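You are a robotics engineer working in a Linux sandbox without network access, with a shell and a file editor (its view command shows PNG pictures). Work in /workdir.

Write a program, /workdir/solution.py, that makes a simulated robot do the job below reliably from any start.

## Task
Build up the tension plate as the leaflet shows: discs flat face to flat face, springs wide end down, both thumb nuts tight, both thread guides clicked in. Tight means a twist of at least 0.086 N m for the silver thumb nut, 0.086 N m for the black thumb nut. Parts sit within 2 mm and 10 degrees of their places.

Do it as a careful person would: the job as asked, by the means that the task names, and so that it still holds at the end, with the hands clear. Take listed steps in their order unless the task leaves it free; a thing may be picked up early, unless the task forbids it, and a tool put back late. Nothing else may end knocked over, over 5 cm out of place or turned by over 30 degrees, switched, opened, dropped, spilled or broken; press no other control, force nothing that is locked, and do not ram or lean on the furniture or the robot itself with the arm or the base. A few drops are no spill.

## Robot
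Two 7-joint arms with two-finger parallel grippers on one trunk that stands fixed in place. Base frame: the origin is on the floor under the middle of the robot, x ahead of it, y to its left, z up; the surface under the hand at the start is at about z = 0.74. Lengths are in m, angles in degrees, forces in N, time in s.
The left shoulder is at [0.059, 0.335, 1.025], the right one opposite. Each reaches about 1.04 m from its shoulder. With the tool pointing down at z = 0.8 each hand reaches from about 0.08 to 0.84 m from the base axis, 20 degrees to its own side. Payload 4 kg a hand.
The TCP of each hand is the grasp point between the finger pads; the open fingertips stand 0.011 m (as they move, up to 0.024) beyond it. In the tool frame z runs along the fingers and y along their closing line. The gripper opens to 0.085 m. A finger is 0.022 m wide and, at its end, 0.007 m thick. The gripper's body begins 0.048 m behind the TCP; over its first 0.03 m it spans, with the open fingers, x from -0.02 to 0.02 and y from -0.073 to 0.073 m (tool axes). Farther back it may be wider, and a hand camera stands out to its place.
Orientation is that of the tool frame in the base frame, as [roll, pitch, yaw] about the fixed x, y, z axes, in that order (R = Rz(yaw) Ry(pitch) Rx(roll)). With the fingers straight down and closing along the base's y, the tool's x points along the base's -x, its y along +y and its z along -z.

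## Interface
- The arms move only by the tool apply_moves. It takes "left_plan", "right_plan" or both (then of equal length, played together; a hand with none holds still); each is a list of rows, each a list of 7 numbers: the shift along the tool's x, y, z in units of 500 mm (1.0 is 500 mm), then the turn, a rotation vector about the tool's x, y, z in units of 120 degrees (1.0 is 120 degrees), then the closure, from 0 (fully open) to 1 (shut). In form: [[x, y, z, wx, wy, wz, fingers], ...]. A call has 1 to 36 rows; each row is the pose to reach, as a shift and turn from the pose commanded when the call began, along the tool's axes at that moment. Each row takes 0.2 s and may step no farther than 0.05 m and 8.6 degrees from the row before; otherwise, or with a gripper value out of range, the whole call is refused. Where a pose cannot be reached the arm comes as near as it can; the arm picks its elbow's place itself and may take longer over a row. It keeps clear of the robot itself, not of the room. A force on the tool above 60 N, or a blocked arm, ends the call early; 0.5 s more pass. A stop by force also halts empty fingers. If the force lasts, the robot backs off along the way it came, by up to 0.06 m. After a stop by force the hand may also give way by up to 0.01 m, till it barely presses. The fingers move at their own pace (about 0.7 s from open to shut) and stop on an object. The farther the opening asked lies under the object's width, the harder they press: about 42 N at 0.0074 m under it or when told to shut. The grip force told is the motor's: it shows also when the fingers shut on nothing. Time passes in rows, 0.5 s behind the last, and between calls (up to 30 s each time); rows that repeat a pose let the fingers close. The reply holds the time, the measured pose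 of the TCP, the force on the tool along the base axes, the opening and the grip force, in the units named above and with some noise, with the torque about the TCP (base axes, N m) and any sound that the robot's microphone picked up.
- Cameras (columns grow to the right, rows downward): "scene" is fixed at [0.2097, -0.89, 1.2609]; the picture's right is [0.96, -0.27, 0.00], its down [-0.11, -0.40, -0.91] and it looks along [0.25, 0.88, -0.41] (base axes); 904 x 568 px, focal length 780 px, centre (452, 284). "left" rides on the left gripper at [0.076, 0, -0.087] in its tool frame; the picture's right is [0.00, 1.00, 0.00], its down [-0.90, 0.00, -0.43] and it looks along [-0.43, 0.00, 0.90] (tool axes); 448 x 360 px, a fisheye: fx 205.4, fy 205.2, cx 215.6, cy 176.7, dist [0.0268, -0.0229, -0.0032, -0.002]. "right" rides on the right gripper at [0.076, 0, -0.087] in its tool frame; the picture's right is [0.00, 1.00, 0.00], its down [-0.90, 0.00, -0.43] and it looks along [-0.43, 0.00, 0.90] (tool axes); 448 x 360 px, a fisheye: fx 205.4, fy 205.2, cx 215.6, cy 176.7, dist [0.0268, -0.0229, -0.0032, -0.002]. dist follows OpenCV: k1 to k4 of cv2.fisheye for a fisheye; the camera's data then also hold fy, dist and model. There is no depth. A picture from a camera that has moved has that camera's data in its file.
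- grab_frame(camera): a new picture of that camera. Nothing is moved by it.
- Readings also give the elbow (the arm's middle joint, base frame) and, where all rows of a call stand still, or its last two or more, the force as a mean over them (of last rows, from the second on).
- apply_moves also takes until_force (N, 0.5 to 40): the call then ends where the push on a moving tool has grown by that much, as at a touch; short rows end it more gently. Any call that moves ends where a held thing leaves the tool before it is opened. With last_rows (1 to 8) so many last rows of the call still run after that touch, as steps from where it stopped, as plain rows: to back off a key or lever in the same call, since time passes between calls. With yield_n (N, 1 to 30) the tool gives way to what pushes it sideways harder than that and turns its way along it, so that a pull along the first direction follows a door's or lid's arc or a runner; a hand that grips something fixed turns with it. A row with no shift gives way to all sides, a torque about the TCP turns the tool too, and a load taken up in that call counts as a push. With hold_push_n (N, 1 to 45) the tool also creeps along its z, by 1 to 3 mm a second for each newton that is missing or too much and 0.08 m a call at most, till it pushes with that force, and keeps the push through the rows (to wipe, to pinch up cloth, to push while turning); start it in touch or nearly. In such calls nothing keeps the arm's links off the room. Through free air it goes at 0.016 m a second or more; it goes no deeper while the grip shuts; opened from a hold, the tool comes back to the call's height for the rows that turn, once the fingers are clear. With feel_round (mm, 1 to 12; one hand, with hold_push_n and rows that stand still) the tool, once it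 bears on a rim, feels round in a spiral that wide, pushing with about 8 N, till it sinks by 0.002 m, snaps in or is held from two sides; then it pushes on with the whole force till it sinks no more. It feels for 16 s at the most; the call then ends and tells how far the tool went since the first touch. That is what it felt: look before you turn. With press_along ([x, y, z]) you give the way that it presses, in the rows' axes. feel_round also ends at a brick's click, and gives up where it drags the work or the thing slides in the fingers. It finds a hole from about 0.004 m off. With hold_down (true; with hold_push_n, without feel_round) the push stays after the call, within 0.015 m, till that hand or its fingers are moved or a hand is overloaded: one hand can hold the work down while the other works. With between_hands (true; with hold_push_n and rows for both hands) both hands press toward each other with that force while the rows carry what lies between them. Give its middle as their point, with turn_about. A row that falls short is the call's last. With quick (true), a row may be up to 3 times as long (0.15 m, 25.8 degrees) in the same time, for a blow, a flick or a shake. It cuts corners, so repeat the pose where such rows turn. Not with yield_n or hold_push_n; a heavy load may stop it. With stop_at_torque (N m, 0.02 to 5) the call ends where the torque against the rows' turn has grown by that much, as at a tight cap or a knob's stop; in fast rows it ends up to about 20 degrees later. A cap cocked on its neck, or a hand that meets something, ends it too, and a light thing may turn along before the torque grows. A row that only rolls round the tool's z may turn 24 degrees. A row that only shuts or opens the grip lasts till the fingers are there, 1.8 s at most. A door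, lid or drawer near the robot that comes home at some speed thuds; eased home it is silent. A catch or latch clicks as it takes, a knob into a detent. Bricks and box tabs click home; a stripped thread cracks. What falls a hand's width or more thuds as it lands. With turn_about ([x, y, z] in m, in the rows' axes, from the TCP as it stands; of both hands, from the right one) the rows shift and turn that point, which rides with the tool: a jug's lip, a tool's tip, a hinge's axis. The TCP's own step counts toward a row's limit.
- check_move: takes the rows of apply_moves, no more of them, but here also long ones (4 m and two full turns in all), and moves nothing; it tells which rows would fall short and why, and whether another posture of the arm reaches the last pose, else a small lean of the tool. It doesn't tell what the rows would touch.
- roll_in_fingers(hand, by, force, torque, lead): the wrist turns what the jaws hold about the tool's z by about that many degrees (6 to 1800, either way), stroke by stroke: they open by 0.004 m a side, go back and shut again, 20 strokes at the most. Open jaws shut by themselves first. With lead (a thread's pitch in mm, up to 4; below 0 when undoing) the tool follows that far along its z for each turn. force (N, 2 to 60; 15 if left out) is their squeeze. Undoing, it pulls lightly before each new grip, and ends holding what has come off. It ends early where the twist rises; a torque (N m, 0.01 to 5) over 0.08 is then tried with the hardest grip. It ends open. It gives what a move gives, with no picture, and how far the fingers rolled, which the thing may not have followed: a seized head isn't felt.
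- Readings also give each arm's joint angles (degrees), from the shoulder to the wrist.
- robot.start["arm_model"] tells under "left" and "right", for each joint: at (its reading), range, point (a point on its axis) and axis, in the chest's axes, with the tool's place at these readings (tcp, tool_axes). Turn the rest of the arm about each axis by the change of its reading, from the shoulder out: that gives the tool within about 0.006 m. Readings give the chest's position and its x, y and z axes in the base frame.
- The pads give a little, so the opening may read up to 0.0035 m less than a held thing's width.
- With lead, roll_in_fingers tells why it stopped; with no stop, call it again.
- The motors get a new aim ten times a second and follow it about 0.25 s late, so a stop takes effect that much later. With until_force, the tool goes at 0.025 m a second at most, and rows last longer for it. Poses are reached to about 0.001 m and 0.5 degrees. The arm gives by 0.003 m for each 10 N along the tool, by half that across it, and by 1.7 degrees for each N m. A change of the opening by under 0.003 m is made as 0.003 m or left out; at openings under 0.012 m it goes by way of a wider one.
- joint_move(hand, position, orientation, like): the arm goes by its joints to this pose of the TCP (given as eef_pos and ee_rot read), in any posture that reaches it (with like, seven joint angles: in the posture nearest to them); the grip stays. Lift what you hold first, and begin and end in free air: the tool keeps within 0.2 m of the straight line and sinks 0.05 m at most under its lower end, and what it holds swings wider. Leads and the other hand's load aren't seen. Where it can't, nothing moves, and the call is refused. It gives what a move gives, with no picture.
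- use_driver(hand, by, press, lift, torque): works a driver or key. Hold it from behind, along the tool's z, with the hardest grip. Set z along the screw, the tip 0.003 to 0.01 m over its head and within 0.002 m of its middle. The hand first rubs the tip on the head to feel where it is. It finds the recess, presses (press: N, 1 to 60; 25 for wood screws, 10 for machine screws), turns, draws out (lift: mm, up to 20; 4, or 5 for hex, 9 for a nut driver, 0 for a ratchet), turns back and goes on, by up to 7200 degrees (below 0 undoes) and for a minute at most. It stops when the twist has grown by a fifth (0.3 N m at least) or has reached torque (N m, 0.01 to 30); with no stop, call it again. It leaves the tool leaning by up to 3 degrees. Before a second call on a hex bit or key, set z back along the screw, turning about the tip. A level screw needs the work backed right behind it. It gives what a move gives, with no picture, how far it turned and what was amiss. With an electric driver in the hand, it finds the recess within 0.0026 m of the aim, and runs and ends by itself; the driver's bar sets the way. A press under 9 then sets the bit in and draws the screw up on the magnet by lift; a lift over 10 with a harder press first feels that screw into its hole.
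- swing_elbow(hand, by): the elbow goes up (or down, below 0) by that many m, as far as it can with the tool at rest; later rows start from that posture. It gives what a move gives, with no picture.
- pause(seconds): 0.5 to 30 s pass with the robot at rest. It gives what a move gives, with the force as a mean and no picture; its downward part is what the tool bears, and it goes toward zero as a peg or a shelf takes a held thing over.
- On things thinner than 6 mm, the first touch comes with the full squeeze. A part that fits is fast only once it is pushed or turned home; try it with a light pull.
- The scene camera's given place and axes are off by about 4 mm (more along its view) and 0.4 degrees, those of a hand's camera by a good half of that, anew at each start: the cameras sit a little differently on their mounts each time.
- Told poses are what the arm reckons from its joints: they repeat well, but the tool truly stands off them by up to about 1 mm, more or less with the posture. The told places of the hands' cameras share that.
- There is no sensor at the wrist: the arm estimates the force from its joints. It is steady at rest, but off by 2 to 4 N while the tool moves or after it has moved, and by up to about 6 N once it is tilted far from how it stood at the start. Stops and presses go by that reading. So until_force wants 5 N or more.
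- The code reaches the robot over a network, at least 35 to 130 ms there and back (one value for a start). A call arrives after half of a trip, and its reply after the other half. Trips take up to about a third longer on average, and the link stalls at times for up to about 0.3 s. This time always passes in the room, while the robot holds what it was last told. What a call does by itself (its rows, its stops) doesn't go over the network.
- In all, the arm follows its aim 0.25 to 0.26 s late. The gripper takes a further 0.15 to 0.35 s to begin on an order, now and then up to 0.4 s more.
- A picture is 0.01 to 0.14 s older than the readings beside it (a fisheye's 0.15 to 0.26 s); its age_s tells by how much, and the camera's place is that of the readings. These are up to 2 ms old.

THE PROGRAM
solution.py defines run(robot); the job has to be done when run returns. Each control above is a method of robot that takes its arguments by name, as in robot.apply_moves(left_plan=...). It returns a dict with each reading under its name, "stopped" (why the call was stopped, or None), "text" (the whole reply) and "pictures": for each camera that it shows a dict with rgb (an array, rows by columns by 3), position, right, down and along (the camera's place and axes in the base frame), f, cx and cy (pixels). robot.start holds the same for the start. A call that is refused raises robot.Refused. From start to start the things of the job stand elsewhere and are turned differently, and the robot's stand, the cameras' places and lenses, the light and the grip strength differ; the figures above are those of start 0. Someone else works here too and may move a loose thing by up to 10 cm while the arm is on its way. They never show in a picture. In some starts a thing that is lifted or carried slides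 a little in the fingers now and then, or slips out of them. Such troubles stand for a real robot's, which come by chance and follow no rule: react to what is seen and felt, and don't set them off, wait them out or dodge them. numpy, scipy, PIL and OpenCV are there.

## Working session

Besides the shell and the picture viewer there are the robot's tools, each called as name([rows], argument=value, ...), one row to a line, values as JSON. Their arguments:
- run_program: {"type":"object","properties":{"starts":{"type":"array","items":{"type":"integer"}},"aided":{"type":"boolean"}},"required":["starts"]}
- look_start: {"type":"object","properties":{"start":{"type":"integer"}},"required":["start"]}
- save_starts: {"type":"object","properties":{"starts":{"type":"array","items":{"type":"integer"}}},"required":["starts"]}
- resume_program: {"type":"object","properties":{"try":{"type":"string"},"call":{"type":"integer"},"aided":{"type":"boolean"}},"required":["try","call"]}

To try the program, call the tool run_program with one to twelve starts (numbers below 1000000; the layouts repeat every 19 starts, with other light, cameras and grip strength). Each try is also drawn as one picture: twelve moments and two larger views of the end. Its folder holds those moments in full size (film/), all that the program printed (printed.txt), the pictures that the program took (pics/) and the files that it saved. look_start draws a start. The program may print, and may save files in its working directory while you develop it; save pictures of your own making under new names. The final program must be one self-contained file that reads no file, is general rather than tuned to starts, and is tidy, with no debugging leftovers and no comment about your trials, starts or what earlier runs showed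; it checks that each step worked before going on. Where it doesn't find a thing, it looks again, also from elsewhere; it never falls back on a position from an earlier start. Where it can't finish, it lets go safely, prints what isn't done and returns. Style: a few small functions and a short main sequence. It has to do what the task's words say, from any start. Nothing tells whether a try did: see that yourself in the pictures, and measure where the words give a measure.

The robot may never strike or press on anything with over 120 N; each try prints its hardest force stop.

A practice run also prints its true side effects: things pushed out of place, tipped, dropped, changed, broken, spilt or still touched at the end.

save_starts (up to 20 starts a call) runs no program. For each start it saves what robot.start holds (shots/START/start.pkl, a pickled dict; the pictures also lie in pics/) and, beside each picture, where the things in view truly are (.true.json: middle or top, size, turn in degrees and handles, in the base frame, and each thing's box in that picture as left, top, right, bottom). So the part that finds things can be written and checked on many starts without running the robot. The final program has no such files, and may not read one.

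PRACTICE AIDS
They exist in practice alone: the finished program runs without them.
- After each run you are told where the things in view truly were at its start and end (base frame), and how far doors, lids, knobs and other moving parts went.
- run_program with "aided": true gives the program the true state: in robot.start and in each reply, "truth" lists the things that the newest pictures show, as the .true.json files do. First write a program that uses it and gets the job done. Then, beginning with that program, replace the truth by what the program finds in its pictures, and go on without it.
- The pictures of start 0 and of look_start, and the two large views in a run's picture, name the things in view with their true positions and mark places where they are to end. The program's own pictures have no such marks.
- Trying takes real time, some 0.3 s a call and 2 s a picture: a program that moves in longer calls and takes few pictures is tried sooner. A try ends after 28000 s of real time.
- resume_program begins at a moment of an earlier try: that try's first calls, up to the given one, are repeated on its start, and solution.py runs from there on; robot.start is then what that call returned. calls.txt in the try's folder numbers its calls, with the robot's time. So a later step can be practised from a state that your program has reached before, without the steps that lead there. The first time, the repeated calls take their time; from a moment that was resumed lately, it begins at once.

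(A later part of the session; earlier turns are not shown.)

```bash
cd /workdir && cat src/40_bench.py src/50_parts.py
```

```text
# ---------------------------------------------------------------- the plate, the boards and the leaflet

PLATE_TOP = 34.0
WALL = 210
LEAFLET_LEAN = about("y", 14)
PEGS, PEG_TOP = grid([-30], [84, 28, -28, -84], [22]), 26
BOLTS = grid([-35, 35], [-74, 74], [10.5])


@dataclass(frozen=True)
class Post:
    """A post, a peg or a hole, with the height of its mouth and its thread's pitch."""
    name: str
    x: float
    y: float
    top: float
    pitch: float = 0.0


MAIN, PRE = Post("main post", 0, -33, 82, 1.0), Post("pre-tension post", 0, 33, 68, 0.8)
RIGHT_HOLE, LEFT_HOLE = Post("right hole", 0, -82, PLATE_TOP), Post("left hole", 0, 82, PLATE_TOP)


def contrast(views, images, frames, inside, outside):
    """For each frame (x, y, yaw): how much higher the images are at a pattern's inside points than outside."""
    angles = np.radians(frames[:, 2:])
    total = np.zeros(len(frames))
    for view, image in zip(views, images):
        means, shares = [], []
        for x, y, z in (inside.T, outside.T):
            points = np.stack([frames[:, :1] + x * np.cos(angles) - y * np.sin(angles),
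                               frames[:, 1:2] + x * np.sin(angles) + y * np.cos(angles), z + 0 * angles], -1)
            value, shown = np.moveaxis(view.sample(np.dstack([image * view.free, view.free]), points), -1, 0)
            means.append(value.sum(1) / (shown.sum(1) + 1e-6))
            shares.append(shown.mean(1))
        total += (means[0] - means[1]) * np.minimum(*shares)
    return total / len(views)


def fit_pattern(name, views, images, ranges, inside, outside):
    """The frame within the ranges of x, y and yaw where a pattern shows best, sought on ever finer grids."""
    frames, step = grid(*ranges), np.array([r[1] - r[0] for r in ranges], float)
    for _ in range(6):
        scores = np.concatenate([contrast(views, images, frames[i:i + 4000], inside, outside)
                                 for i in range(0, len(frames), 4000)])
        best, step = frames[scores.argmax()], step / 2
        frames = best + grid(*[range(-2, 3)] * 3) * step
    LOG(name, best, scores.max())
    if scores.max() < 0.1:
        raise Trouble(f"the {name} was not found")
    return Frame.flat(*best)


def darkness(view):
    return np.clip(-2 * view.tone[..., 0] - 0.6, 0, 1)


def find_plate(views):
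    """The plate, by the dark ledge of its base between the light table and the light top."""
    along = np.linspace(-81, 81, 12)
    around = np.vstack([grid([-51], along, [0]), grid([-24], along, [34]), grid([-42, -38, -34, -30], [-91, 91], [0])])
    return fit_pattern("plate", views, [darkness(v) for v in views],
                       (range(-140, 200, 4), range(-240, 240, 8), range(-10, 11, 5)), grid([-42, -37, -32], along, [8]), around)


def find_hole(view, place, reach):
    """The middle of the small dark hole near a place on the plate's top, or None."""
    steps = np.arange(-reach - 5, reach + 5, 0.25)
    points = (place + grid(steps, steps, [0])).reshape(len(steps), len(steps), 3)
    patch = view.sample(view.rgb, points).mean(2)
    around = cv2.resize(ndimage.median_filter(patch[::4, ::4], 11), patch.shape)
    inner = np.linalg.norm(points - place, axis=-1) < reach
    centre = points[inner][(blur(patch, 5) / (around + 1))[inner].argmin()]
    for _ in range(3):
        distance = np.linalg.norm(points - centre, axis=-1)
        rim = (distance > 3.8) & (distance < 5)
        level = np.median(patch[rim])
        weight = np.clip(0.85 * level - patch, 0, None) * (distance < 3.8) + 1e-9 * (distance < 1)
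        centre = np.average(points.reshape(-1, 3), 0, weight.ravel())
    clean = patch[rim].std() < 0.12 * level and patch[distance < 1].mean() < 0.7 * level
    return centre if clean and view.shows(points[rim]).all() else None


def fit_mount(hand, views, reach, table=None):
    """Sets the camera's mount and the hand's frame of the plate so that all views agree on the plate's two holes."""
    found = [(view, hole, find_hole(view, hole, reach)) for view in views for hole in grid([0], [RIGHT_HOLE.y, LEFT_HOLE.y], [PLATE_TOP])]
    found = [(view, hole, view.project(centre)) for view, hole, centre in found if centre is not None]
    if len(found) < 6:
        raise Trouble("the plate's holes were not seen well enough")

    def errors(x):
        hand.mount, hand.plate = x[:6], Frame.flat(*x[6:])
        for view in views:
            view.remount(hand.mount, hand.plate)
        return np.concatenate([view.project(hole) - pixel for view, hole, pixel in found]
                              + [x[:3] / 20, x[3:6] / 2, [2 * (x[9] - (table or x[9]))]])
    start = np.r_[hand.mount, hand.plate.origin[:2], 0, hand.plate.origin[2]]
    e = errors(optimize.least_squares(errors, start, loss="soft_l1", f_scale=0.3).x)
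    LOG("calib", hand.name, len(found), hand.mount, hand.plate.origin, hand.plate.axes[1, 0] * 57.3, e[:-7].std())
    hand.take_up()


def calibrate(hand):
    """Looks at the plate from all sides and touches its top, to learn where it is for this arm; gives the views."""
    hand.other.park()
    views = []
    for x, y, z, yaw, tilt in ((-40, 0, 140, 0, 0), (-10, 45, 115, 0, 0), (-10, -45, 115, 0, 0), (0, 0, 125, 0, 25),
                               (-60, 0, 120, 45, 0), (-60, 0, 130, 135, 0), (-60, 0, 125, 180, 0), (-40, 0, 125, 180, -25),
                               (-30, 0, 130, 90, 0)):
        hand.follow([Pose(np.array([x, y * hand.side, z], float), yaw * hand.side, tilt)])
        views.append(hand.look())
    fit_mount(hand, views, 9)
    touch = Pose(UP * (PLATE_TOP + fingertip(0)), 90 * hand.side)
    hand.opening = 0
    hand.go(touch.moved(UP * 70), touch.moved(UP * 8))
    hand.lower(touch.moved(UP * -8))
    table = hand.plate.origin[2] + hand.tool.origin[2] - touch.place[2]
    hand.go(touch.moved(UP * 80))
    hand.fingers(FULL_OPEN)
    fit_mount(hand, views, 3, table if abs(table - hand.plate.origin[2]) < 3 else None)
    return views


def find_board(views, side):
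    """A peg board, by the outline of its warm wood."""
    def outline(x, y):
        return np.vstack([grid([-x, x], np.linspace(-100, 100, 9), [10]), grid(np.linspace(-48, 48, 5), [-y, y], [10])])
    wood = [np.clip(5 * (v.tone[..., 1] - v.tone[..., 2]) - 0.6, 0, 1) for v in views]
    return fit_pattern("peg board", views, wood, (range(-200, 130, 10), side * np.arange(60, 480, 12), range(-48, 49, 8)),
                       np.vstack([outline(56, 108), outline(50, 102)]), np.vstack([outline(60, 112), outline(66, 118)]))


def find_leaflet(views):
    """The foot of the leaning leaflet, by the two dark bars of its view from above."""
    def on_sheet(ups, alongs):
        return grid([0], alongs, ups) @ LEAFLET_LEAN.T
    bars = np.linspace(-163, -41, 8)
    paper = np.vstack([on_sheet([10, 34, 64, 89], bars), on_sheet([18, 21, 24, 74, 78, 81] * 2, [-174, -30])])
    return fit_pattern("leaflet", views, [darkness(v) for v in views],
                       (range(50, 130, 4), range(-130, 130, 8), range(-12, 13, 3)), on_sheet([18, 24, 74, 81], bars), paper)


class Bench:
    """The things on the table that a hand has to keep clear of."""

    def __init__(self, boards, leaflet):
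        self.parts = []
        self.top = Box((-28, -97, 26), (28, 97, PLATE_TOP))
        self.floors = [Box((-45, -85, -9), (45, 85, 8)), Box((-18, -60, -9), (18, 60, 32))]
        self.floors += [Box((-58, -110, -9), (58, 110, 10), board) for board in boards]
        self.leaflet = Box((-1, -213, -99), (200, 213, 310), Frame(leaflet.origin, leaflet.axes @ LEAFLET_LEAN))
        self.borders = np.vstack([box.borders for box in (self.top, self.leaflet, *self.floors)]
                                 + [bolt + np.stack([ring(4.6, 0), np.roll(ring(4.6, 0), 1, 0)], 1) for bolt in BOLTS])
        self.pegs = np.vstack([board.outer(PEGS) for board in boards])
        self.pillars = [(0, post.y, 4.5, post.top) for post in (MAIN, PRE)] + [(x, y, 4.5, z) for x, y, z in BOLTS]
        self.pillars += [(x, y, 7, PEG_TOP) for x, y, _ in [*self.pegs, *(board.outer([30, -28, 0]) for board in boards)]]
        self.relief = np.zeros((800, 1400), np.float32)
        for box in self.floors:
            corners = box.frame.outer((np.array(box.high) - 2.5) * [[1, 1, 0], [1, -1, 0], [-1, -1, 0], [-1, 1, 0]])
            cv2.fillPoly(self.relief, [np.int32(corners[:, 1::-1] + [700.5, 400.5])], box.high[2])
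        for x, y, _ in self.pegs:
            cv2.circle(self.relief, (round(y) + 700, round(x) + 400), 5, 20, -1)

    def height(self, points):
        """The height of what bears a thing at these points, leaving out the plate's overhanging top."""
        return self.relief[(points[..., 0] + 400.5).astype(int).clip(0, 799), (points[..., 1] + 700.5).astype(int).clip(0, 1399)]

    def on_plate(self, places):
        return (np.abs(places[:, :2]) < self.top.high[:2]).all(1)

    def hides(self, points, eye):
        return np.any([box.hides(points, eye) for box in (self.top, self.leaflet, *self.floors)], 0)

    def gap(self, points, but=None):
        """How far each point is from the nearest thing, leaving out what stands at one place."""
        pillars = np.array(self.pillars + [part.pillar for part in self.parts])
        if but is not None:
            pillars = pillars[np.linalg.norm(pillars[:, :2] - but[:2], axis=1) > 7]
        aside = np.linalg.norm(points[:, None, :2] - pillars[:, :2], axis=2) - pillars[:, 2]
        return np.min([points[:, 2], WALL - points[:, 0], np.maximum(aside, points[:, 2:] - pillars[:, 3]).min(1),
                       *(box.gap(points) for box in (self.top, self.leaflet, *self.floors))], 0)


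# ---------------------------------------------------------------- the parts and how they look

class Kind:
    """A round part, by the corners (radius, height) of its section and its tone against the table with a tolerance.

    The pads take it at the height of its waist, with their tips at best this deep beyond it. A knurled one shows ribs there.
    """

    def __init__(self, name, section, tone, spread, waist, depth, knurled=False):
        self.name, self.tone, self.spread, self.depth, self.knurled = name, tone, spread, depth, knurled
        self.width, self.height = np.max(section, 0) * [2, 1]
        self.size = max(self.width, self.height)
        self.corners, self.waist = np.array(section) - [0, self.height / 2], waist - self.height / 2
        self.two_ended = set(map(tuple, self.corners)) != set(map(tuple, self.corners * [1, -1]))
        self.sides = np.roll(self.corners, -1, 0) - self.corners
        self.rims = np.vstack([ring(*corner) for corner in self.corners if corner[0]])
        self.body = cv2.erode(cv2.fillPoly(np.zeros((400, 200), np.uint8), [np.int32(self.corners * 10 + [0, 200])], 1), None)

    def holds(self, points):
        return lookup(self.body, np.stack([np.hypot(points[..., 0], points[..., 1]) * 10, points[..., 2] * 10 + 200], -1)) > 0

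    def outline(self, toward):
        """As seen from a direction in its xz plane: points on its edges, their directions, and how well each shows."""
        points, ways = [self.rims], [unit(np.cross(UP, self.rims))]
        for height in (-2, 3) if self.knurled else ():
            points.append(ring(self.width / 2, self.waist + height))
            ways.append(np.tile(UP * toward[0] ** 3, (len(points[-1]), 1)))
        for start, side in zip(self.corners, self.sides):
            cosine, count = side[0] * toward[2] / (side[1] * toward[0] + 1e-9), int(abs(side[1]) / 2.5)
            for sign in (-1, 1) if count and start[0] and abs(cosine) < 1 else ():
                spokes = np.array([[cosine, sign * np.sqrt(1 - cosine ** 2), 0], UP])
                points.append((start + (np.arange(count)[:, None] + 0.5) / count * side) @ spokes)
                ways.append(np.tile(unit(side @ spokes), (count, 1)))
        points, ways = np.vstack(points), np.vstack(ways)
        hidden = self.holds(points[:, None] + np.arange(0.5, 30, 0.5)[:, None] * toward).any(1)
        return points, ways, ~hidden * np.linalg.norm(np.cross(ways, toward), axis=1)

    def skin(self, view):
        """Points spread over the face that it shows along a frame's z."""
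        across = np.linspace(-0.5, 0.5, 13) * self.size
        rays = (grid(across, across, np.arange(20, -20, -0.25)) @ view.T).reshape(169, -1, 3)
        inside = self.holds(rays)
        hits = rays[np.arange(169), inside.argmax(1)][inside.any(1)]
        return 0.85 * hits[np.linspace(0, len(hits) - 1, 16).astype(int)]

    @cached_property
    def looks(self):
        """Tables of its outline and skin for every fifth degree between its axis and the line of sight."""
        views = [about("y", angle + 0.01) for angle in range(0, 181, 5)]
        outlines = [self.outline(view @ UP) for view in views]
        keep = min(max((weights > 0).sum() for *_, weights in outlines), min(len(weights) for *_, weights in outlines))
        rows = [[a[np.argsort(-outline[2])[:keep]] for a in outline] + [self.skin(view)] for outline, view in zip(outlines, views)]
        return [np.array(column, np.float32) for column in zip(*rows)]


def washer(bore, radius, height):
    return [(bore, 0), (radius, 0), (radius, height), (bore, height)]


def dish(bore, flat, radius):
    return [(bore, 0), (flat, 0), (radius, 4.1), (flat - 0.7, 2), (bore, 2)]


def beehive(foot, head, height):
    return [(foot - 1.2, 0), (foot, 0), ((foot + head) / 2 + 0.6, height / 2), (head, height), (head - 1.2, height)]


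def nut(bore, boss, radius):
    return [(bore, 0), (boss, 0), (boss, 5.3), (radius, 5.3), (radius, 17), (bore, 17)]


SHADE = 0.5
BLUE, RED = ((-0.85, -0.4, 0.5), (0.3, 0.12, 0.12)), ((-1, 1.05, -0.05), (0.3, 0.2, 0.12))
WHITE, BRASS = ((-0.15, 0.01, -0.01), (0.25, 0.05, 0.05)), ((-0.7, 0.2, -0.75), (0.3, 0.1, 0.2))
STEEL, WIRE = ((-0.25, -0.03, 0.03), (0.25, 0.06, 0.06)), ((-0.95, -0.04, 0.05), (0.27, 0.1, 0.1))
BLACK = (-1.25, -0.02, 0.04), (0.25, 0.06, 0.06)

SPACER = Kind("blue spacer barrel", washer(3.4, 12, 10), *BLUE, 5, 3.5)
GUIDE = Kind("thread guide", [(0, 0), (2, 0), (2, 8), (6.5, 8), (6.5, 10.8), (4, 12.5), (6.5, 14.2), (6.5, 26), (0, 26)],
             *WHITE, 20, 5)
RED_FELT = Kind("red felt washer", washer(3.4, 10, 5), *RED, 2.5, 4.5)
WHITE_FELT = Kind("white felt washer", washer(2.9, 7.5, 5), *WHITE, 2.5, 4.5)
LARGE_DISC = Kind("large tension disc", dish(3.4, 12.2, 15.1), *STEEL, 3.8, 4.5)
SMALL_DISC = Kind("small tension disc", dish(2.9, 9.2, 11.5), *STEEL, 3.8, 4.5)
LARGE_SEAT = Kind("large spring seat", washer(3.4, 10, 5), *BRASS, 2.5, 4.5)
SMALL_SEAT = Kind("small spring seat", washer(3.2, 7.5, 5.2), *BRASS, 2.5, 4.5)
LARGE_SPRING = Kind("large beehive spring", beehive(9.2, 6, 18), *WIRE, 4, 3)
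SMALL_SPRING = Kind("small beehive spring", beehive(7.2, 4.9, 14), *WIRE, 4, 3)
BLACK_NUT = Kind("black thumb nut", nut(3.1, 7.2, 13.6), *BLACK, 10, 7)
SILVER_NUT = Kind("silver thumb nut", nut(2.6, 5.3, 10.4), *STEEL, 10, 7, True)
NUTS, DISCS = [BLACK_NUT, SILVER_NUT], [LARGE_DISC, SMALL_DISC]
ON_PEGS = [RED_FELT, LARGE_SEAT, SMALL_SEAT, LARGE_DISC, SMALL_DISC, WHITE_FELT]
SEARCH_ORDER = ON_PEGS + [SPACER, BLACK_NUT, LARGE_SPRING, SMALL_SPRING, SILVER_NUT, GUIDE]


@dataclass(eq=False)
class Part:
    """A part as it was seen: its middle, the way from its foot to its head, and how well the pictures bore it out."""
    kind: Kind
    centre: np.ndarray
    axis: np.ndarray
    score: float = 0.0

    @property
    def rims(self):
        return self.centre + self.kind.rims @ basis(self.axis)

    @cached_property
    def pillar(self):
        """An upright cylinder round it: x, y, radius and top."""
        return (*self.centre[:2], np.linalg.norm((self.rims - self.centre)[:, :2], axis=1).max() + 1, self.rims[:, 2].max())

    def overlaps(self, other):
        return np.linalg.norm((self.centre - other.centre)[:2]) < 0.42 * (self.kind.size + other.kind.size)

    def into(self, frame):
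        return replace(self, centre=frame.inner(self.centre), axis=self.axis @ frame.axes)

    def out_of(self, frame):
        return replace(self, centre=frame.outer(self.centre), axis=frame.axes @ self.axis)


def basis(axes, toward=(0.8, 0.6, 0.01)):
    """For each axis, the rows x, y, z of a frame with z along it and x as near as may be to a direction."""
    side = unit(np.cross(axes, toward))
    return np.stack([np.cross(side, axes), side, axes], -2)


def match(kind, views, bench, centres, axes):
    """How well the pictures show a kind in poses: for each of the axes, a row of centres that lie close together."""
    middle, edge, tone, total, seen = centres.mean(1), 0, 0, 20, 1e-6
    for view in views:
        toward = unit(view.eye - middle)
        row = np.round(np.degrees(np.arccos(dot(toward, axes).clip(-1, 1))) / 5).astype(int)
        points, ways, weights, skin = (table[row] for table in kind.looks)
        frames = basis(axes, toward)
        points, skin = middle[:, None] + points @ frames, middle[:, None] + skin @ frames
        shown = weights * view.shows(points) * ~bench.hides(points, view.eye)
        pixels = view.project(points)
        u, v = np.moveaxis(unit(view.project(points + 0.1 * ways @ frames) - pixels), -1, 0)
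        normals = np.float32(np.stack([v * v - u * u, -2 * u * v], -1) * shown[..., None])
        shifts = np.float32(view.project(centres) - view.project(middle)[:, None])[:, :, None]
        edge += np.einsum("nskc,nkc->ns", lookup(view.edges(bench), np.float32(2 * pixels + 0.5)[:, None] + 2 * shifts), normals) / 1000
        total += (0.7 * shown + 0.3 * weights).sum(1, keepdims=True)
        shown = np.float32(view.shows(skin) & ~bench.hides(skin, view.eye))
        tone += np.einsum("nskc,nk->nsc", lookup(view.tone, np.float32(view.project(skin))[:, None] + shifts), shown)
        seen += shown.sum(1)[:, None, None]
    DEBUG[:] = edge / total, tone / seen
    off = (tone / seen - kind.tone) / kind.spread
    off[..., 0] *= np.where(off[..., 0] < 0, SHADE, 1)
    return edge / total - 0.04 * (off ** 2).sum(-1) - (centres[..., 0] > WALL - 5)


def best_pose(kind, scores, centres, axes):
    n, s = np.unravel_index(scores.argmax(), scores.shape)
    part = Part(kind, centres[n, s], axes[n], scores[n, s])
    part.edge, part.tone = DEBUG[0][n, s], DEBUG[1][n, s]
    return part


def resting(kind, bench, places, axes):
    """For each axis, the centres of a kind that is set down at the places."""
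    rims = np.float32(kind.rims[::2] @ basis(axes))[:, None]
    lift = (bench.height(rims + np.float32(places)[:, None]) - rims[..., 2]).max(-1)
    return places * [1, 1, 0] + np.where(bench.on_plate(places), PLATE_TOP - rims[..., 2].min(-1), lift)[..., None] * UP


def directions(tilts, step):
    return np.array([about("z", yaw) @ about("y", tilt) @ UP for tilt in tilts
                     for yaw in np.linspace(0, 360, max(1, round(360 / step * np.sin(np.radians(tilt)))), endpoint=False)])


def refine(part, views, bench, turns, rounds):
    """The best pose near a part's; its axis may turn in none, one or both of heading and tilt."""
    for level in range(rounds):
        spin = np.array([UP, unit(np.cross(UP, part.axis))])
        steps = grid(*[(-1, 0, 1) if k < turns else (0,) for k in range(2)]) * 7 / 1.5 ** level
        axes = Rotation.from_rotvec(steps @ spin, degrees=True).apply(part.axis)
        centres = resting(part.kind, bench, part.centre + grid(range(-2, 3), range(-2, 3), [0]) * 0.7 / 1.8 ** level, axes)
        part = best_pose(part.kind, match(part.kind, views, bench, centres, axes), centres, axes)
    return part


def fit_part(kind, views, bench, near, reach, axes, turns, rounds, seeds=1):
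    """The best pose of a kind at rest near a place, refined from the most promising of the axes."""
    shifts = grid(*[np.arange(-(reach // 1.5), reach // 1.5 + 1) * 1.5] * 2, [0])
    centres = resting(kind, bench, near + shifts[np.linalg.norm(shifts, axis=1) <= reach], axes)
    scores = match(kind, views, bench, centres, axes)
    starts = [Part(kind, centres[n, scores[n].argmax()], axes[n], scores[n].max()) for n in np.argsort(-scores.max(1))[:seeds]]
    return max((refine(part, views, bench, turns, rounds) for part in starts), key=lambda part: part.score)


def fit_level(kind, views, bench, near, reach, rounds, lying):
    """The best pose on its side or on an end."""
    if lying:
        return fit_part(kind, views, bench, near, reach, directions([90], 15), 1, rounds, rounds + 1)
    return fit_part(kind, views, bench, near, reach, np.array([UP, -UP][:1 + kind.two_ended]), 0, rounds, 2)


def fit_any(kind, views, bench, near, reach):
    """A guide on its side and anything else standing, unless the pictures clearly show it otherwise."""
    usual = fit_level(kind, views, bench, near, reach, 5, kind is GUIDE)
    other = fit_part(kind, views, bench, near, reach, directions(range(0, 181 if kind.two_ended else 91, 18), 20), 2, 4, 6)
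    slant = np.degrees(abs(np.diff(np.arccos(np.clip([other.axis[2], usual.axis[2]], -1, 1)))[0]))
    other.score -= 1 if slant < 8 else 0.1 if slant < 30 else 0.04
    return max(usual, other, key=lambda part: part.score)


def fit_on_post(step, views, bench):
    """The part of a step where it shows best on its post: at its place, unless it is clearly higher up."""
    def best(heights):
        centres = np.array([grid([-0.6, 0, 0.6], step.post.y + np.array([-0.6, 0, 0.6]), [z]) for z in heights])
        axes = np.tile(UP * step.sense, (len(heights), 1))
        return best_pose(step.kind, match(step.kind, views, bench, centres, axes), centres, axes)
    seated = best(step.height + np.arange(-1, 1.1, 0.5))
    higher = best(np.arange(step.height + 2.5, step.post.top + step.kind.height / 2 + 1, 0.7))
    return higher if higher.score > max(seated.score + 0.05, 0.2) else seated


def busy_spots(views, bench):
    """Places where edges of many directions meet, as they do at a part but not along a border."""
    places, total, weight = grid(np.arange(-214, WALL - 6, 2), np.arange(-580, 580, 2), [10]), 0, 1e-3
    places[bench.on_plate(places), 2] = PLATE_TOP + 5
    for view in views:
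        edges = cv2.resize(view.edges(bench), None, fx=0.5, fy=0.5, interpolation=cv2.INTER_AREA) * view.free[..., None] / 1000
        strength = np.clip(np.linalg.norm(edges, axis=2) - 0.2, 0, None)
        mixed = blur(strength, 5) - np.linalg.norm(blur(unit(edges) * strength[..., None], 5), axis=2)
        share = unit(view.eye - places)[:, 2] ** 6
        near = share > 0.05
        share[~near] = 0
        share[near] *= view.shows(places[near]) & ~bench.leaflet.hides(places[near], view.eye)
        weight = weight + share
        share[near] *= view.sample(mixed, places[near])
        total = total + share
    busy, spots = total / weight, []
    places, busy = places[busy > 0.14], busy[busy > 0.14]
    while len(places):
        spots.append(places[busy.argmax()])
        far = np.linalg.norm(places - spots[-1], axis=1) > 13
        places, busy = places[far], busy[far]
    return spots


def best_views(views, bench, place):
    clear = [view for view in views if view.shows(place) and not bench.hides(place + 4 * UP, view.eye)]
    return sorted(clear, key=lambda view: np.linalg.norm(view.eye - place))[:4]


def distinct(parts):
    """The parts, best first, without those that overlap a better one."""
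    kept = []
    for part in sorted(parts, key=lambda part: -part.score):
        if not any(map(part.overlaps, kept)):
            kept.append(part)
    return kept


def sightings(kind, views, bench, spots, reach, lying):
    """Where among the spots the pictures may show a kind, best first."""
    seen = [(spot, best_views(views, bench, spot)) for spot in spots]
    rough = distinct(fit_level(kind, near, bench, spot, reach, 0, lying) for spot, near in seen if near)
    seen = [(part.centre, best_views(views, bench, part.centre) or views) for part in rough[:8] if part.score > 0]
    return distinct(fit_level(kind, near, bench, spot, 4, 3, lying) for spot, near in seen)


DEBUG = [0, 0]
```

```bash
cd /workdir && cat src/60_grips.py src/70_moves.py
```

```text
# ---------------------------------------------------------------- room for the hand, close looks and grips

LAYING_TILTS = -62, 30


def shell(low, high, spacing):
    """Points all over the outside of a block."""
    points = grid(*[np.linspace(a, b, int(np.ceil((b - a) / spacing)) + 1) for a, b in zip(low, high)])
    return points[(np.isclose(points, low) | np.isclose(points, high)).any(1)]


@cache
def hand_points(inner, outer):
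    """Points on the hand in its tool frame, with the fingers anywhere between two openings."""
    tip, a, b = fingertip(inner), inner / 2, outer / 2
    finger = np.vstack([shell((-10, a, tip - 1), (10, b + 7, tip), 5), shell((-11, a, tip - 30), (11, b + 8.5, tip - 2), 6),
                        shell((-14, b, tip - 45), (14, b + 22, tip - 30), 12),
                        shell((-20, b, tip - 65), (20, min(b + 40, 75), tip - 45), 20),
                        shell((-20, 0, -85), (20, min(b + 56, 76), tip - 65), 20)])
    barrel = [ring(10, 0)[::2] * (4.3 if z > -250 else 6) + UP * z for z in range(-82, -380, -25)]
    return np.vstack([finger, finger * [1, -1, 1], *barrel, shell((-56, -21, -128), (-38, 21, -82), 20),
                      shell((40, -16, -120), (100, 16, -81), 16), shell((38, -48, -163), (71, 48, -135), 20)])


def room(bench, pose, inner, outer, but=None):
    """The least gap between the hand in a pose and the things around it."""
    return bench.gap(pose.frame.outer(hand_points(round(inner), round(outer))), but).min()


def travel(hand, bench, pose, opening):
    """Takes the empty hand to a pose with an opening, straight where there is room; tells whether it got there."""
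    hand.get_ready()
    openings = sorted([hand.opening, opening])
    straight = all(room(bench, p, *openings) > 6 for p in [hand.pose] + line(hand.pose, pose, 12))
    corners = [pose] if straight else detour(hand.pose, pose)
    if not straight and opening != hand.opening and not hand.follow(corners[:1]):
        return False
    hand.opening = opening
    return hand.follow(corners)


def lookouts(hand, bench, place):
    """Poses with room from which the camera has a place in its picture, each with the way to the camera and its worth."""
    spots = place + np.vstack([ring(8, 0), ring(3, 4)])
    for yaw, (ahead, aside), back in product((90, 45, 135, 180, 0, 225), ((76, 0), (30, 65), (30, -65), (0, 0), (110, 0)), (0, 50)):
        poses = (Pose(place * [1, 1, 0] + about("z", yaw * hand.side) @ [ahead, aside, height] - [back, 0, 0], yaw * hand.side)
                 for height in (50, 75, 110, 150))
        pose = next((pose for pose in poses if room(bench, pose, FULL_OPEN, FULL_OPEN) > 12), None)
        if pose:
            eye = pose.frame.outer(CAMERA)
            x, y, z = unit((place - eye) @ pose.frame.axes)
            if -0.6 < x < 0.35 and abs(y) < 0.6:
                worth = np.mean(~bench.hides(spots, eye)) ** 2 / np.linalg.norm(eye - place) * (1 - abs(yaw - 90) / 500)
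                yield pose, unit(eye - place), worth


def look_closely(hand, bench, place):
    """Four views of a place: near, unhidden and from different sides."""
    options, chosen = list(lookouts(hand, bench, place)), []
    for _ in range(4 if options else 0):
        chosen.append(max(options, key=lambda o: o[2] * min([np.linalg.norm(o[1] - other[1]) + 0.1 for other in chosen] + [0.55])))
    views = []
    hand.park()
    for pose, *_ in sorted(chosen, key=lambda option: abs(option[0].yaw - 45 * hand.side)):
        travel(hand, bench, pose, FULL_OPEN)
        views.append(hand.look())
    return views


@dataclass
class Grip:
    """How to take a part: the pose, the width it has there, the opening to come with, and the way out and in.

    A disc is pinched where the fingertips have no room to reach past its rim.
    """
    pose: Pose
    width: float
    opening: float
    way: np.ndarray
    pinched: bool


def way_out(bench, part, pose, width, opening):
    """A direction along which the hand has room to come in and to leave with the part, or None."""
    least = min(bench.gap(part.rims, part.centre).min(), 1) - 0.3
    slants = [(0, 0), (0.4, 0), (-0.4, 0), (0, 0.4), (0, -0.4), (0.9, 0), (-0.9, 0)]
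    for way in [-pose.frame.axes[:, 2]] + [unit(np.array([*slant, 1])) for slant in slants]:
        shifts = [way * 4, way * 8, way * 13, way * 25, way * 25 + UP * 25, way * 25 + UP * 70]
        if all(bench.gap(part.rims + shift, part.centre).min() > least and
               room(bench, pose.moved(shift), width, opening, part.centre) > 1 for shift in shifts):
            return way


def grips(hand, bench, part, options):
    """The grips with room for the hand, best first, from options (cost, angles, offset and depth in the pads)."""
    kind, reached = part.kind, {}
    for _, angles, offset, depth, play in sorted((cost + 1.5 * (7 - play), *rest, play)
                                                 for cost, *rest in options for play in (7, 4, 2.5)):
        axes = Pose(None, *angles).frame.axes
        width, waist = (kind.height, 0) if abs(axes[:, 1] @ part.axis) > 0.7 else (kind.width, kind.waist)
        middle = part.centre + waist * part.axis
        pose = Pose(middle - axes @ [offset, 0, fingertip(width) - depth], *angles)
        opening = 2 * (np.abs((part.rims - middle) @ axes[:, 1]).max() + play)
        if reached.get(angles, True) and room(bench, pose, width, opening + play, part.centre) > 0.7:
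            way = way_out(bench, part, pose, width, opening + play)
            if way is not None:
                reached[angles] = hand.reaches(detour(hand.pose, pose.moved(25 * way)) + [pose])
                if reached[angles]:
                    yield Grip(pose, width, opening, way, kind in DISCS and depth < 0)


def overview(hand, turn):
    """Views of the table on this hand's side; each turn has its own stations."""
    yaw, ahead, aside = ((90, 0, 0), (120, -25, 45), (65, 10, -45))[turn % 3]
    views, stations = [], [Pose(np.array([x + ahead, (y + aside) * hand.side, 150.0]), yaw * hand.side)
                           for x, row in ((10, 1), (-130, -1)) for y in (-40, 100, 240, 380, 500)[::row]]
    hand.other.park()
    hand.park()
    hand.follow(detour(hand.pose, stations[0]))
    hand.opening = FULL_OPEN
    for pose in stations:
        hand.follow([pose])
        views.append(hand.look())
    return views


def straight_options(hand, part, offsets):
    """Ways to take a standing part from straight above."""
    depths = [4.5, 3.8, 3.1, 2.4, -2] if part.kind in DISCS else np.arange(part.kind.depth, 0.9, -0.7)
    return [(abs(yaw - 90) / 20 + 2 * abs(offset) + 3 * (depths[0] - depth), (yaw * hand.side, 0), offset, depth)
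            for yaw, offset, depth in product(range(0, 271, 15), offsets, depths)]


def heading(axis):
    return np.degrees(np.arctan2(axis[1], axis[0]))


def guide_options(hand, part):
    """Ways to take a lying guide so that a quarter turn of the hand, camera up, stands it on its pin."""
    yaw = ((heading(part.axis) + 180) * hand.side + 50) % 360 - 50
    return [(tilt, (yaw * hand.side, tilt), offset, depth) for tilt, offset, depth in ((25, 2, 2.2), (33, 4, 2.2), (42, 6, 2.5))]


def standing_tilt(kind, axis, sense):
    """The tilt at which a hand would hold a part the right way up, given its axis in the tool's frame."""
    x, _, z = axis * (sense if kind.two_ended else -np.sign(axis[2]) or 1)
    return -np.degrees(np.arctan2(x, -z))


def laying_tilt(kind, axis, sense):
    """The tilt at which a hand would hold a part as it is best taken from the table."""
    if abs(axis[1]) > 0.7:
        return 0
    tilt = standing_tilt(kind, axis, sense)
    return tilt % 180 - 90 if kind is GUIDE else tilt


def any_options(hand, part, sense):
    """Ways to take a part that lies badly; better those that leave the least to do once it is set down."""
    options = []
    for angles in product(hand.side * np.arange(0, 281, 10), range(-50, 51, 10), (0, -12, 12, -24, 24)):
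        (yaw, tilt, lean), axis = angles, part.axis @ Pose(None, *angles).frame.axes
        askew = np.degrees(np.arcsin(min(abs(axis[1]), 1)))
        wanted = laying_tilt(part.kind, axis, sense)
        cost = min(askew, 90 - askew) + 0.25 * abs(tilt) + 0.6 * abs(lean) + abs(yaw - 110 * hand.side) / 30
        cost += 0.8 * abs(wanted - np.clip(wanted, *LAYING_TILTS)) + 0.1 * abs(wanted)
        cost += (askew > 45) * (12 if part.kind is GUIDE else 80) + 120 * (22 < askew < 72)
        shares = (1, 0.7) + (-0.5,) * (tilt == lean == 0) if part.kind in DISCS else (1, 0.7, 0.35, -0.5)
        options += [(cost + 1.5 * abs(offset) + 12 * (1 - share), angles, offset, share * part.kind.depth)
                    for offset, share in product((0, -4, 4, -7, 7), shares)]
    return options


# ---------------------------------------------------------------- taking parts and fitting them

@dataclass(eq=False)
class Step:
    """A kind of part, the height at which its middle is to end, where, and whether head up (1) or head down (-1)."""
    kind: Kind
    height: float
    post: Post
    sense: int = 1

    @property
    def place(self):
        return np.array([self.post.x, self.post.y, self.height], float)

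    def __str__(self):
        return f"{'lower ' * (self.sense < 0)}{self.kind.name} at the {self.post.name}"


STEPS = [Step(SPACER, 39, MAIN), Step(GUIDE, 39, RIGHT_HOLE), Step(GUIDE, 39, LEFT_HOLE),
         Step(WHITE_FELT, 36.5, PRE), Step(RED_FELT, 46.5, MAIN),
         Step(LARGE_DISC, 48.5, MAIN, -1), Step(SMALL_DISC, 38.5, PRE, -1), Step(SMALL_DISC, 43, PRE), Step(LARGE_DISC, 53, MAIN),
         Step(LARGE_SEAT, 55, MAIN), Step(SMALL_SEAT, 45, PRE), Step(SMALL_SPRING, 54.5, PRE), Step(LARGE_SPRING, 66.5, MAIN),
         Step(BLACK_NUT, 83.5, MAIN), Step(SILVER_NUT, 69.5, PRE)]


def fitting_options(hand, part, step):
    """Ways to take a part from which it can be fitted at once."""
    if part.kind is GUIDE and abs(part.axis[2]) < 0.3:
        return guide_options(hand, part) if hand.side * step.post.y > 0 else []
    upright = part.axis[2] * step.sense if part.kind.two_ended else abs(part.axis[2])
    return straight_options(hand, part, (0,) if part.kind in NUTS + [GUIDE] else (0, -2.5, 2.5)) if upright > 0.99 else []


def pick(hand, bench, part, grip):
    """Takes the part and lifts it clear."""
    above = grip.pose.moved(25 * grip.way)
    if not travel(hand, bench, above, grip.opening):
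        raise Trouble(f"the {part.kind.name} was not reached")
    hand.line_up(above)
    if not hand.lower(grip.pose):
        hand.follow([above])
        raise Trouble(f"the fingers met something beside the {part.kind.name}")
    if grip.pinched:
        hand.pinch(grip.width)
    else:
        hand.fingers(0)
    LOG("width", hand.width, grip.width)
    held = part.into(Frame(hand.tool.origin, grip.pose.frame.axes))
    askew = 0.37 < abs(held.axis[1]) < 0.95
    if not (5 < hand.width < grip.opening - 3 if askew else grip.width - 4 < hand.width < grip.width + 1.5):
        hand.fingers(grip.opening)
        hand.follow([above])
        raise Trouble(f"the fingers did not close on the {part.kind.name}")
    ends = abs(held.axis[1]) > 0.7
    hand.held = replace(held, centre=held.centre * [1, 0, 1], axis=unit(held.axis * ([0, 1, 0] if ends else [1, 0, 1])))
    hand.held_width = hand.width
    bench.parts = [other for other in bench.parts if not other.overlaps(part)]
    hand.go(above, step=8)
    hand.check_hold()


def carrying(hand, centre, yaw, tilt):
    """The pose that brings the middle of the held part to a place."""
    return Pose(centre - Pose(np.zeros(3), yaw, tilt).frame.outer(hand.held.centre), yaw, tilt)


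def retreat(pose):
    back = pose.moved(-30 * pose.frame.axes[:, 2])
    return [back, back.moved(UP * 20)]


def release(hand, play=4):
    """Opens the fingers a little and draws them back."""
    hand.fingers(hand.width + 2 * play)
    hand.held = None
    hand.follow(retreat(hand.pose), 15)


def free_places(bench):
    """Places on the table with room all round, those in front of the plate's middle first."""
    places = sorted(grid(range(-170, 41, 10), range(-300, 301, 10), [0]), key=lambda p: np.hypot(p[0] + 100, 1.5 * p[1]))
    around = np.vstack([ring(radius, 4) for radius in (1, 15, 32)])[::3]
    return (place for place in places if bench.gap(place + around).min() > 3.9)


def set_down(hand, bench, step):
    """Lays the held part on a free place, as nearly as can be the way that the step wants it."""
    held, width = hand.held, hand.width
    tilt = np.clip(laying_tilt(held.kind, held.axis, step.sense), *LAYING_TILTS)

    def awkward(yaw):
        lying = heading(Pose(None, yaw, tilt).frame.axes @ held.axis)
        return abs(yaw - 90 * hand.side) + 3 * (held.kind is GUIDE) * max(abs((lying - 110 * np.sign(step.post.y)) % 360 - 180), 50)
    for place, yaw in product(islice(free_places(bench), 0, 80, 4), sorted(hand.side * np.arange(0, 271, 15), key=awkward)[:7]):
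        pose = carrying(hand, place, yaw, tilt)
        fingers = pose.frame.outer(hand_points(round(width), round(width) + 8))
        pose = pose.moved(UP * max(0.2 - held.out_of(pose.frame).rims[:, 2].min(), 1 - fingers[:, 2].min()))
        way = detour(hand.pose, pose.moved(UP * 20))
        if room(bench, pose, width, width + 12) > 0.5 and hand.reaches(way + [pose] + retreat(pose)):
            hand.go(*way)
            hand.lower(pose)
            laid = held.out_of(hand.tool)
            release(hand)
            bench.parts.append(replace(laid, score=1))
            return
    raise Trouble(f"no free place was found for the {held.kind.name}")


def bring_over(hand, bench, step, yaws=(90, 105, 120, 75, 135, 180)):
    """Carries the held part upright to just over its post or hole; gives the pose in which its foot is level with the mouth."""
    mouth = np.array([step.post.x, step.post.y, step.post.top + step.kind.height / 2])
    tilt = standing_tilt(step.kind, hand.held.axis, step.sense)
    for prepare in (hand.get_ready, hand.park):
        prepare()
        hand.check_hold()
        for level in (carrying(hand, mouth, yaw * hand.side, tilt) for yaw in yaws):
            way, low = detour(hand.pose, level.moved(UP * 30)), level.moved(UP * -8)
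            if room(bench, level, hand.width, hand.width + 10, mouth) > 4 and hand.reaches(way + [low] + retreat(low)):
                LOG("over", level.yaw, tilt)
                hand.go(*way)
                hand.line_up(level.moved(UP * 4))
                hand.check_hold()
                KEEP("held", (STEPS.index(step) if step in STEPS else -1, hand.held.centre, hand.held.axis, hand.tool.origin, hand.tool.axes), [hand.look()])
                return level
    raise Trouble(f"the {step.post.name} is out of the {hand.name} hand's reach")


def sink(hand, step, level, depth, least):
    """Lowers the held part that far, feeling round wherever it catches before the least depth."""
    for _ in range(4):
        hand.lower(replace(hand.pose, place=np.r_[hand.pose.place[:2], level.place[2] - depth]), 8)
        LOG("sunk", level.place[2] - hand.tool.origin[2], "of", depth)
        if hand.held and level.place[2] - hand.tool.origin[2] < least:
            hand.feel_round()
            LOG("felt", level.place[2] - hand.tool.origin[2], hand.tool.origin[:2] - level.place[:2])
        hand.check_hold()
        if level.place[2] - hand.tool.origin[2] >= least:
            return
    raise Trouble(f"the {step} did not go on")


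def fit_ring(hand, bench, step):
    level = bring_over(hand, bench, step)
    beyond = fingertip(step.kind.width) - hand.held.centre[2] - step.kind.height / 2
    depth = step.post.top - step.height + step.kind.height / 2 - max(beyond + 1.5, 0.5)
    sink(hand, step, level, depth, min(depth - 2, 19))
    release(hand)


def lay_anew(hand, bench, step):
    """Sets the held part down to be taken better; a disc that can't be turned over at once goes on a free peg first."""
    kind, wanted = hand.held.kind, laying_tilt(hand.held.kind, hand.held.axis, step.sense)
    pegs = [peg for peg in bench.pegs if peg[1] * hand.side > 0 and not any(map(Part(kind, peg, UP).overlaps, bench.parts))]
    if kind in DISCS and abs(wanted - np.clip(wanted, *LAYING_TILTS)) > 85 and pegs:
        x, y, z = min(pegs, key=np.linalg.norm)
        fit_ring(hand, bench, Step(kind, z, Post("peg", x, y, PEG_TOP), -step.sense))
        bench.parts.append(Part(kind, np.array([x, y, z]), UP * -step.sense, 1))
    else:
        set_down(hand, bench, step)


def fit_guide(hand, bench, step):
    sink(hand, step, bring_over(hand, bench, step), 7, 4)
    release(hand, 5.5)
    click_in(hand, bench, step)


def click_in(hand, bench, step):
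    """Presses the standing guide with the shut fingertips till it is heard to snap or is felt to be home."""
    home = Pose(step.place + UP * (GUIDE.height / 2 + fingertip(0)), 90 * hand.side)
    travel(hand, bench, home.moved(UP * 45), 0)
    for force in (20, 30):
        hand.go(home.moved(UP * 12))
        hand.follow([home.moved(UP * -12)], 2, until_force=force)
        snapped, proud = "snap" in hand.reply["text"], hand.tool.origin[2] - home.place[2]
        LOG("proud", proud, snapped)
        if snapped:
            break
    hand.go(home.moved(UP * 50))
    if not snapped and not -2 < proud < 0.6:
        raise Trouble(f"the {step} did not click in")


def fit_nut(hand, bench, step):
    """Starts the nut on its thread without letting go, makes sure by a light pull that it has caught, and tightens it."""
    level = bring_over(hand, bench, step, (60 + 60 * hand.side, 105, 90))
    for _ in range(3):
        hand.lower(level.moved(UP * -5), 8)
        hand.feel_round()
        seated = hand.pose
        hand.play([replace(seated, yaw=seated.yaw - turn) for turn in range(20, 121, 20)], hold_push_n=5)
        LOG("started", level.place[2] - hand.tool.origin[2], seated.place[:2] - level.place[:2], hand.pose.yaw - seated.yaw)
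        hand.check_hold()
        hand.lower(hand.pose.moved(UP * 8), 6)
        if hand.reply["stopped"]:
            hand.held = None
            return tighten(hand, step)
        LOG("not caught")
        hand.go(level.moved(UP * 4))
    raise Trouble(f"the {step} did not catch its thread")


def tighten(hand, step):
    """Runs the nut between the fingers down its post till it takes well over the twist that is asked."""
    start = hand.tool.origin[2]
    for _ in range(7):
        stopped = hand.call("roll_in_fingers", by=1800, lead=step.post.pitch, torque=0.2, force=25)["stopped"]
        LOG("nut", start - hand.tool.origin[2], hand.tool.origin)
        hand.opening = hand.width
        if stopped:
            break
        hand.go(replace(hand.pose, place=np.r_[0, step.post.y, hand.pose.place[2]]))
    release(hand, 0)
    if "torque asked for" not in (stopped or ""):
        raise Trouble(f"the {step} did not come tight")


def tighten_again(hand, bench, step, nut):
    """Takes hold of a nut that is on its post already, and tightens it."""
    pose = Pose(nut.centre + UP * (nut.kind.waist + fingertip(nut.kind.width) - nut.kind.depth + 2), 90 * hand.side)
    if not (travel(hand, bench, pose.moved(UP * 35), nut.kind.width + 14) and hand.lower(pose)):
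        raise Trouble(f"the {step} was not reached")
    tighten(hand, step)


def look_at_post(hand, bench, post):
    """Low views of a post from three sides."""
    views = []
    for yaw in (10, 35, 60):
        poses = (Pose(np.array([0, post.y, height]) - about("z", yaw * hand.side) @ [back, 0, 0], yaw * hand.side, 30)
                 for height, back in ((85, 25), (100, 25), (120, 20)))
        pose = next((pose for pose in poses if room(bench, pose, FULL_OPEN, FULL_OPEN) > 8), None)
        if pose:
            travel(hand, bench, pose, FULL_OPEN)
            views.append(hand.look())
    return views or [hand.look()]
```

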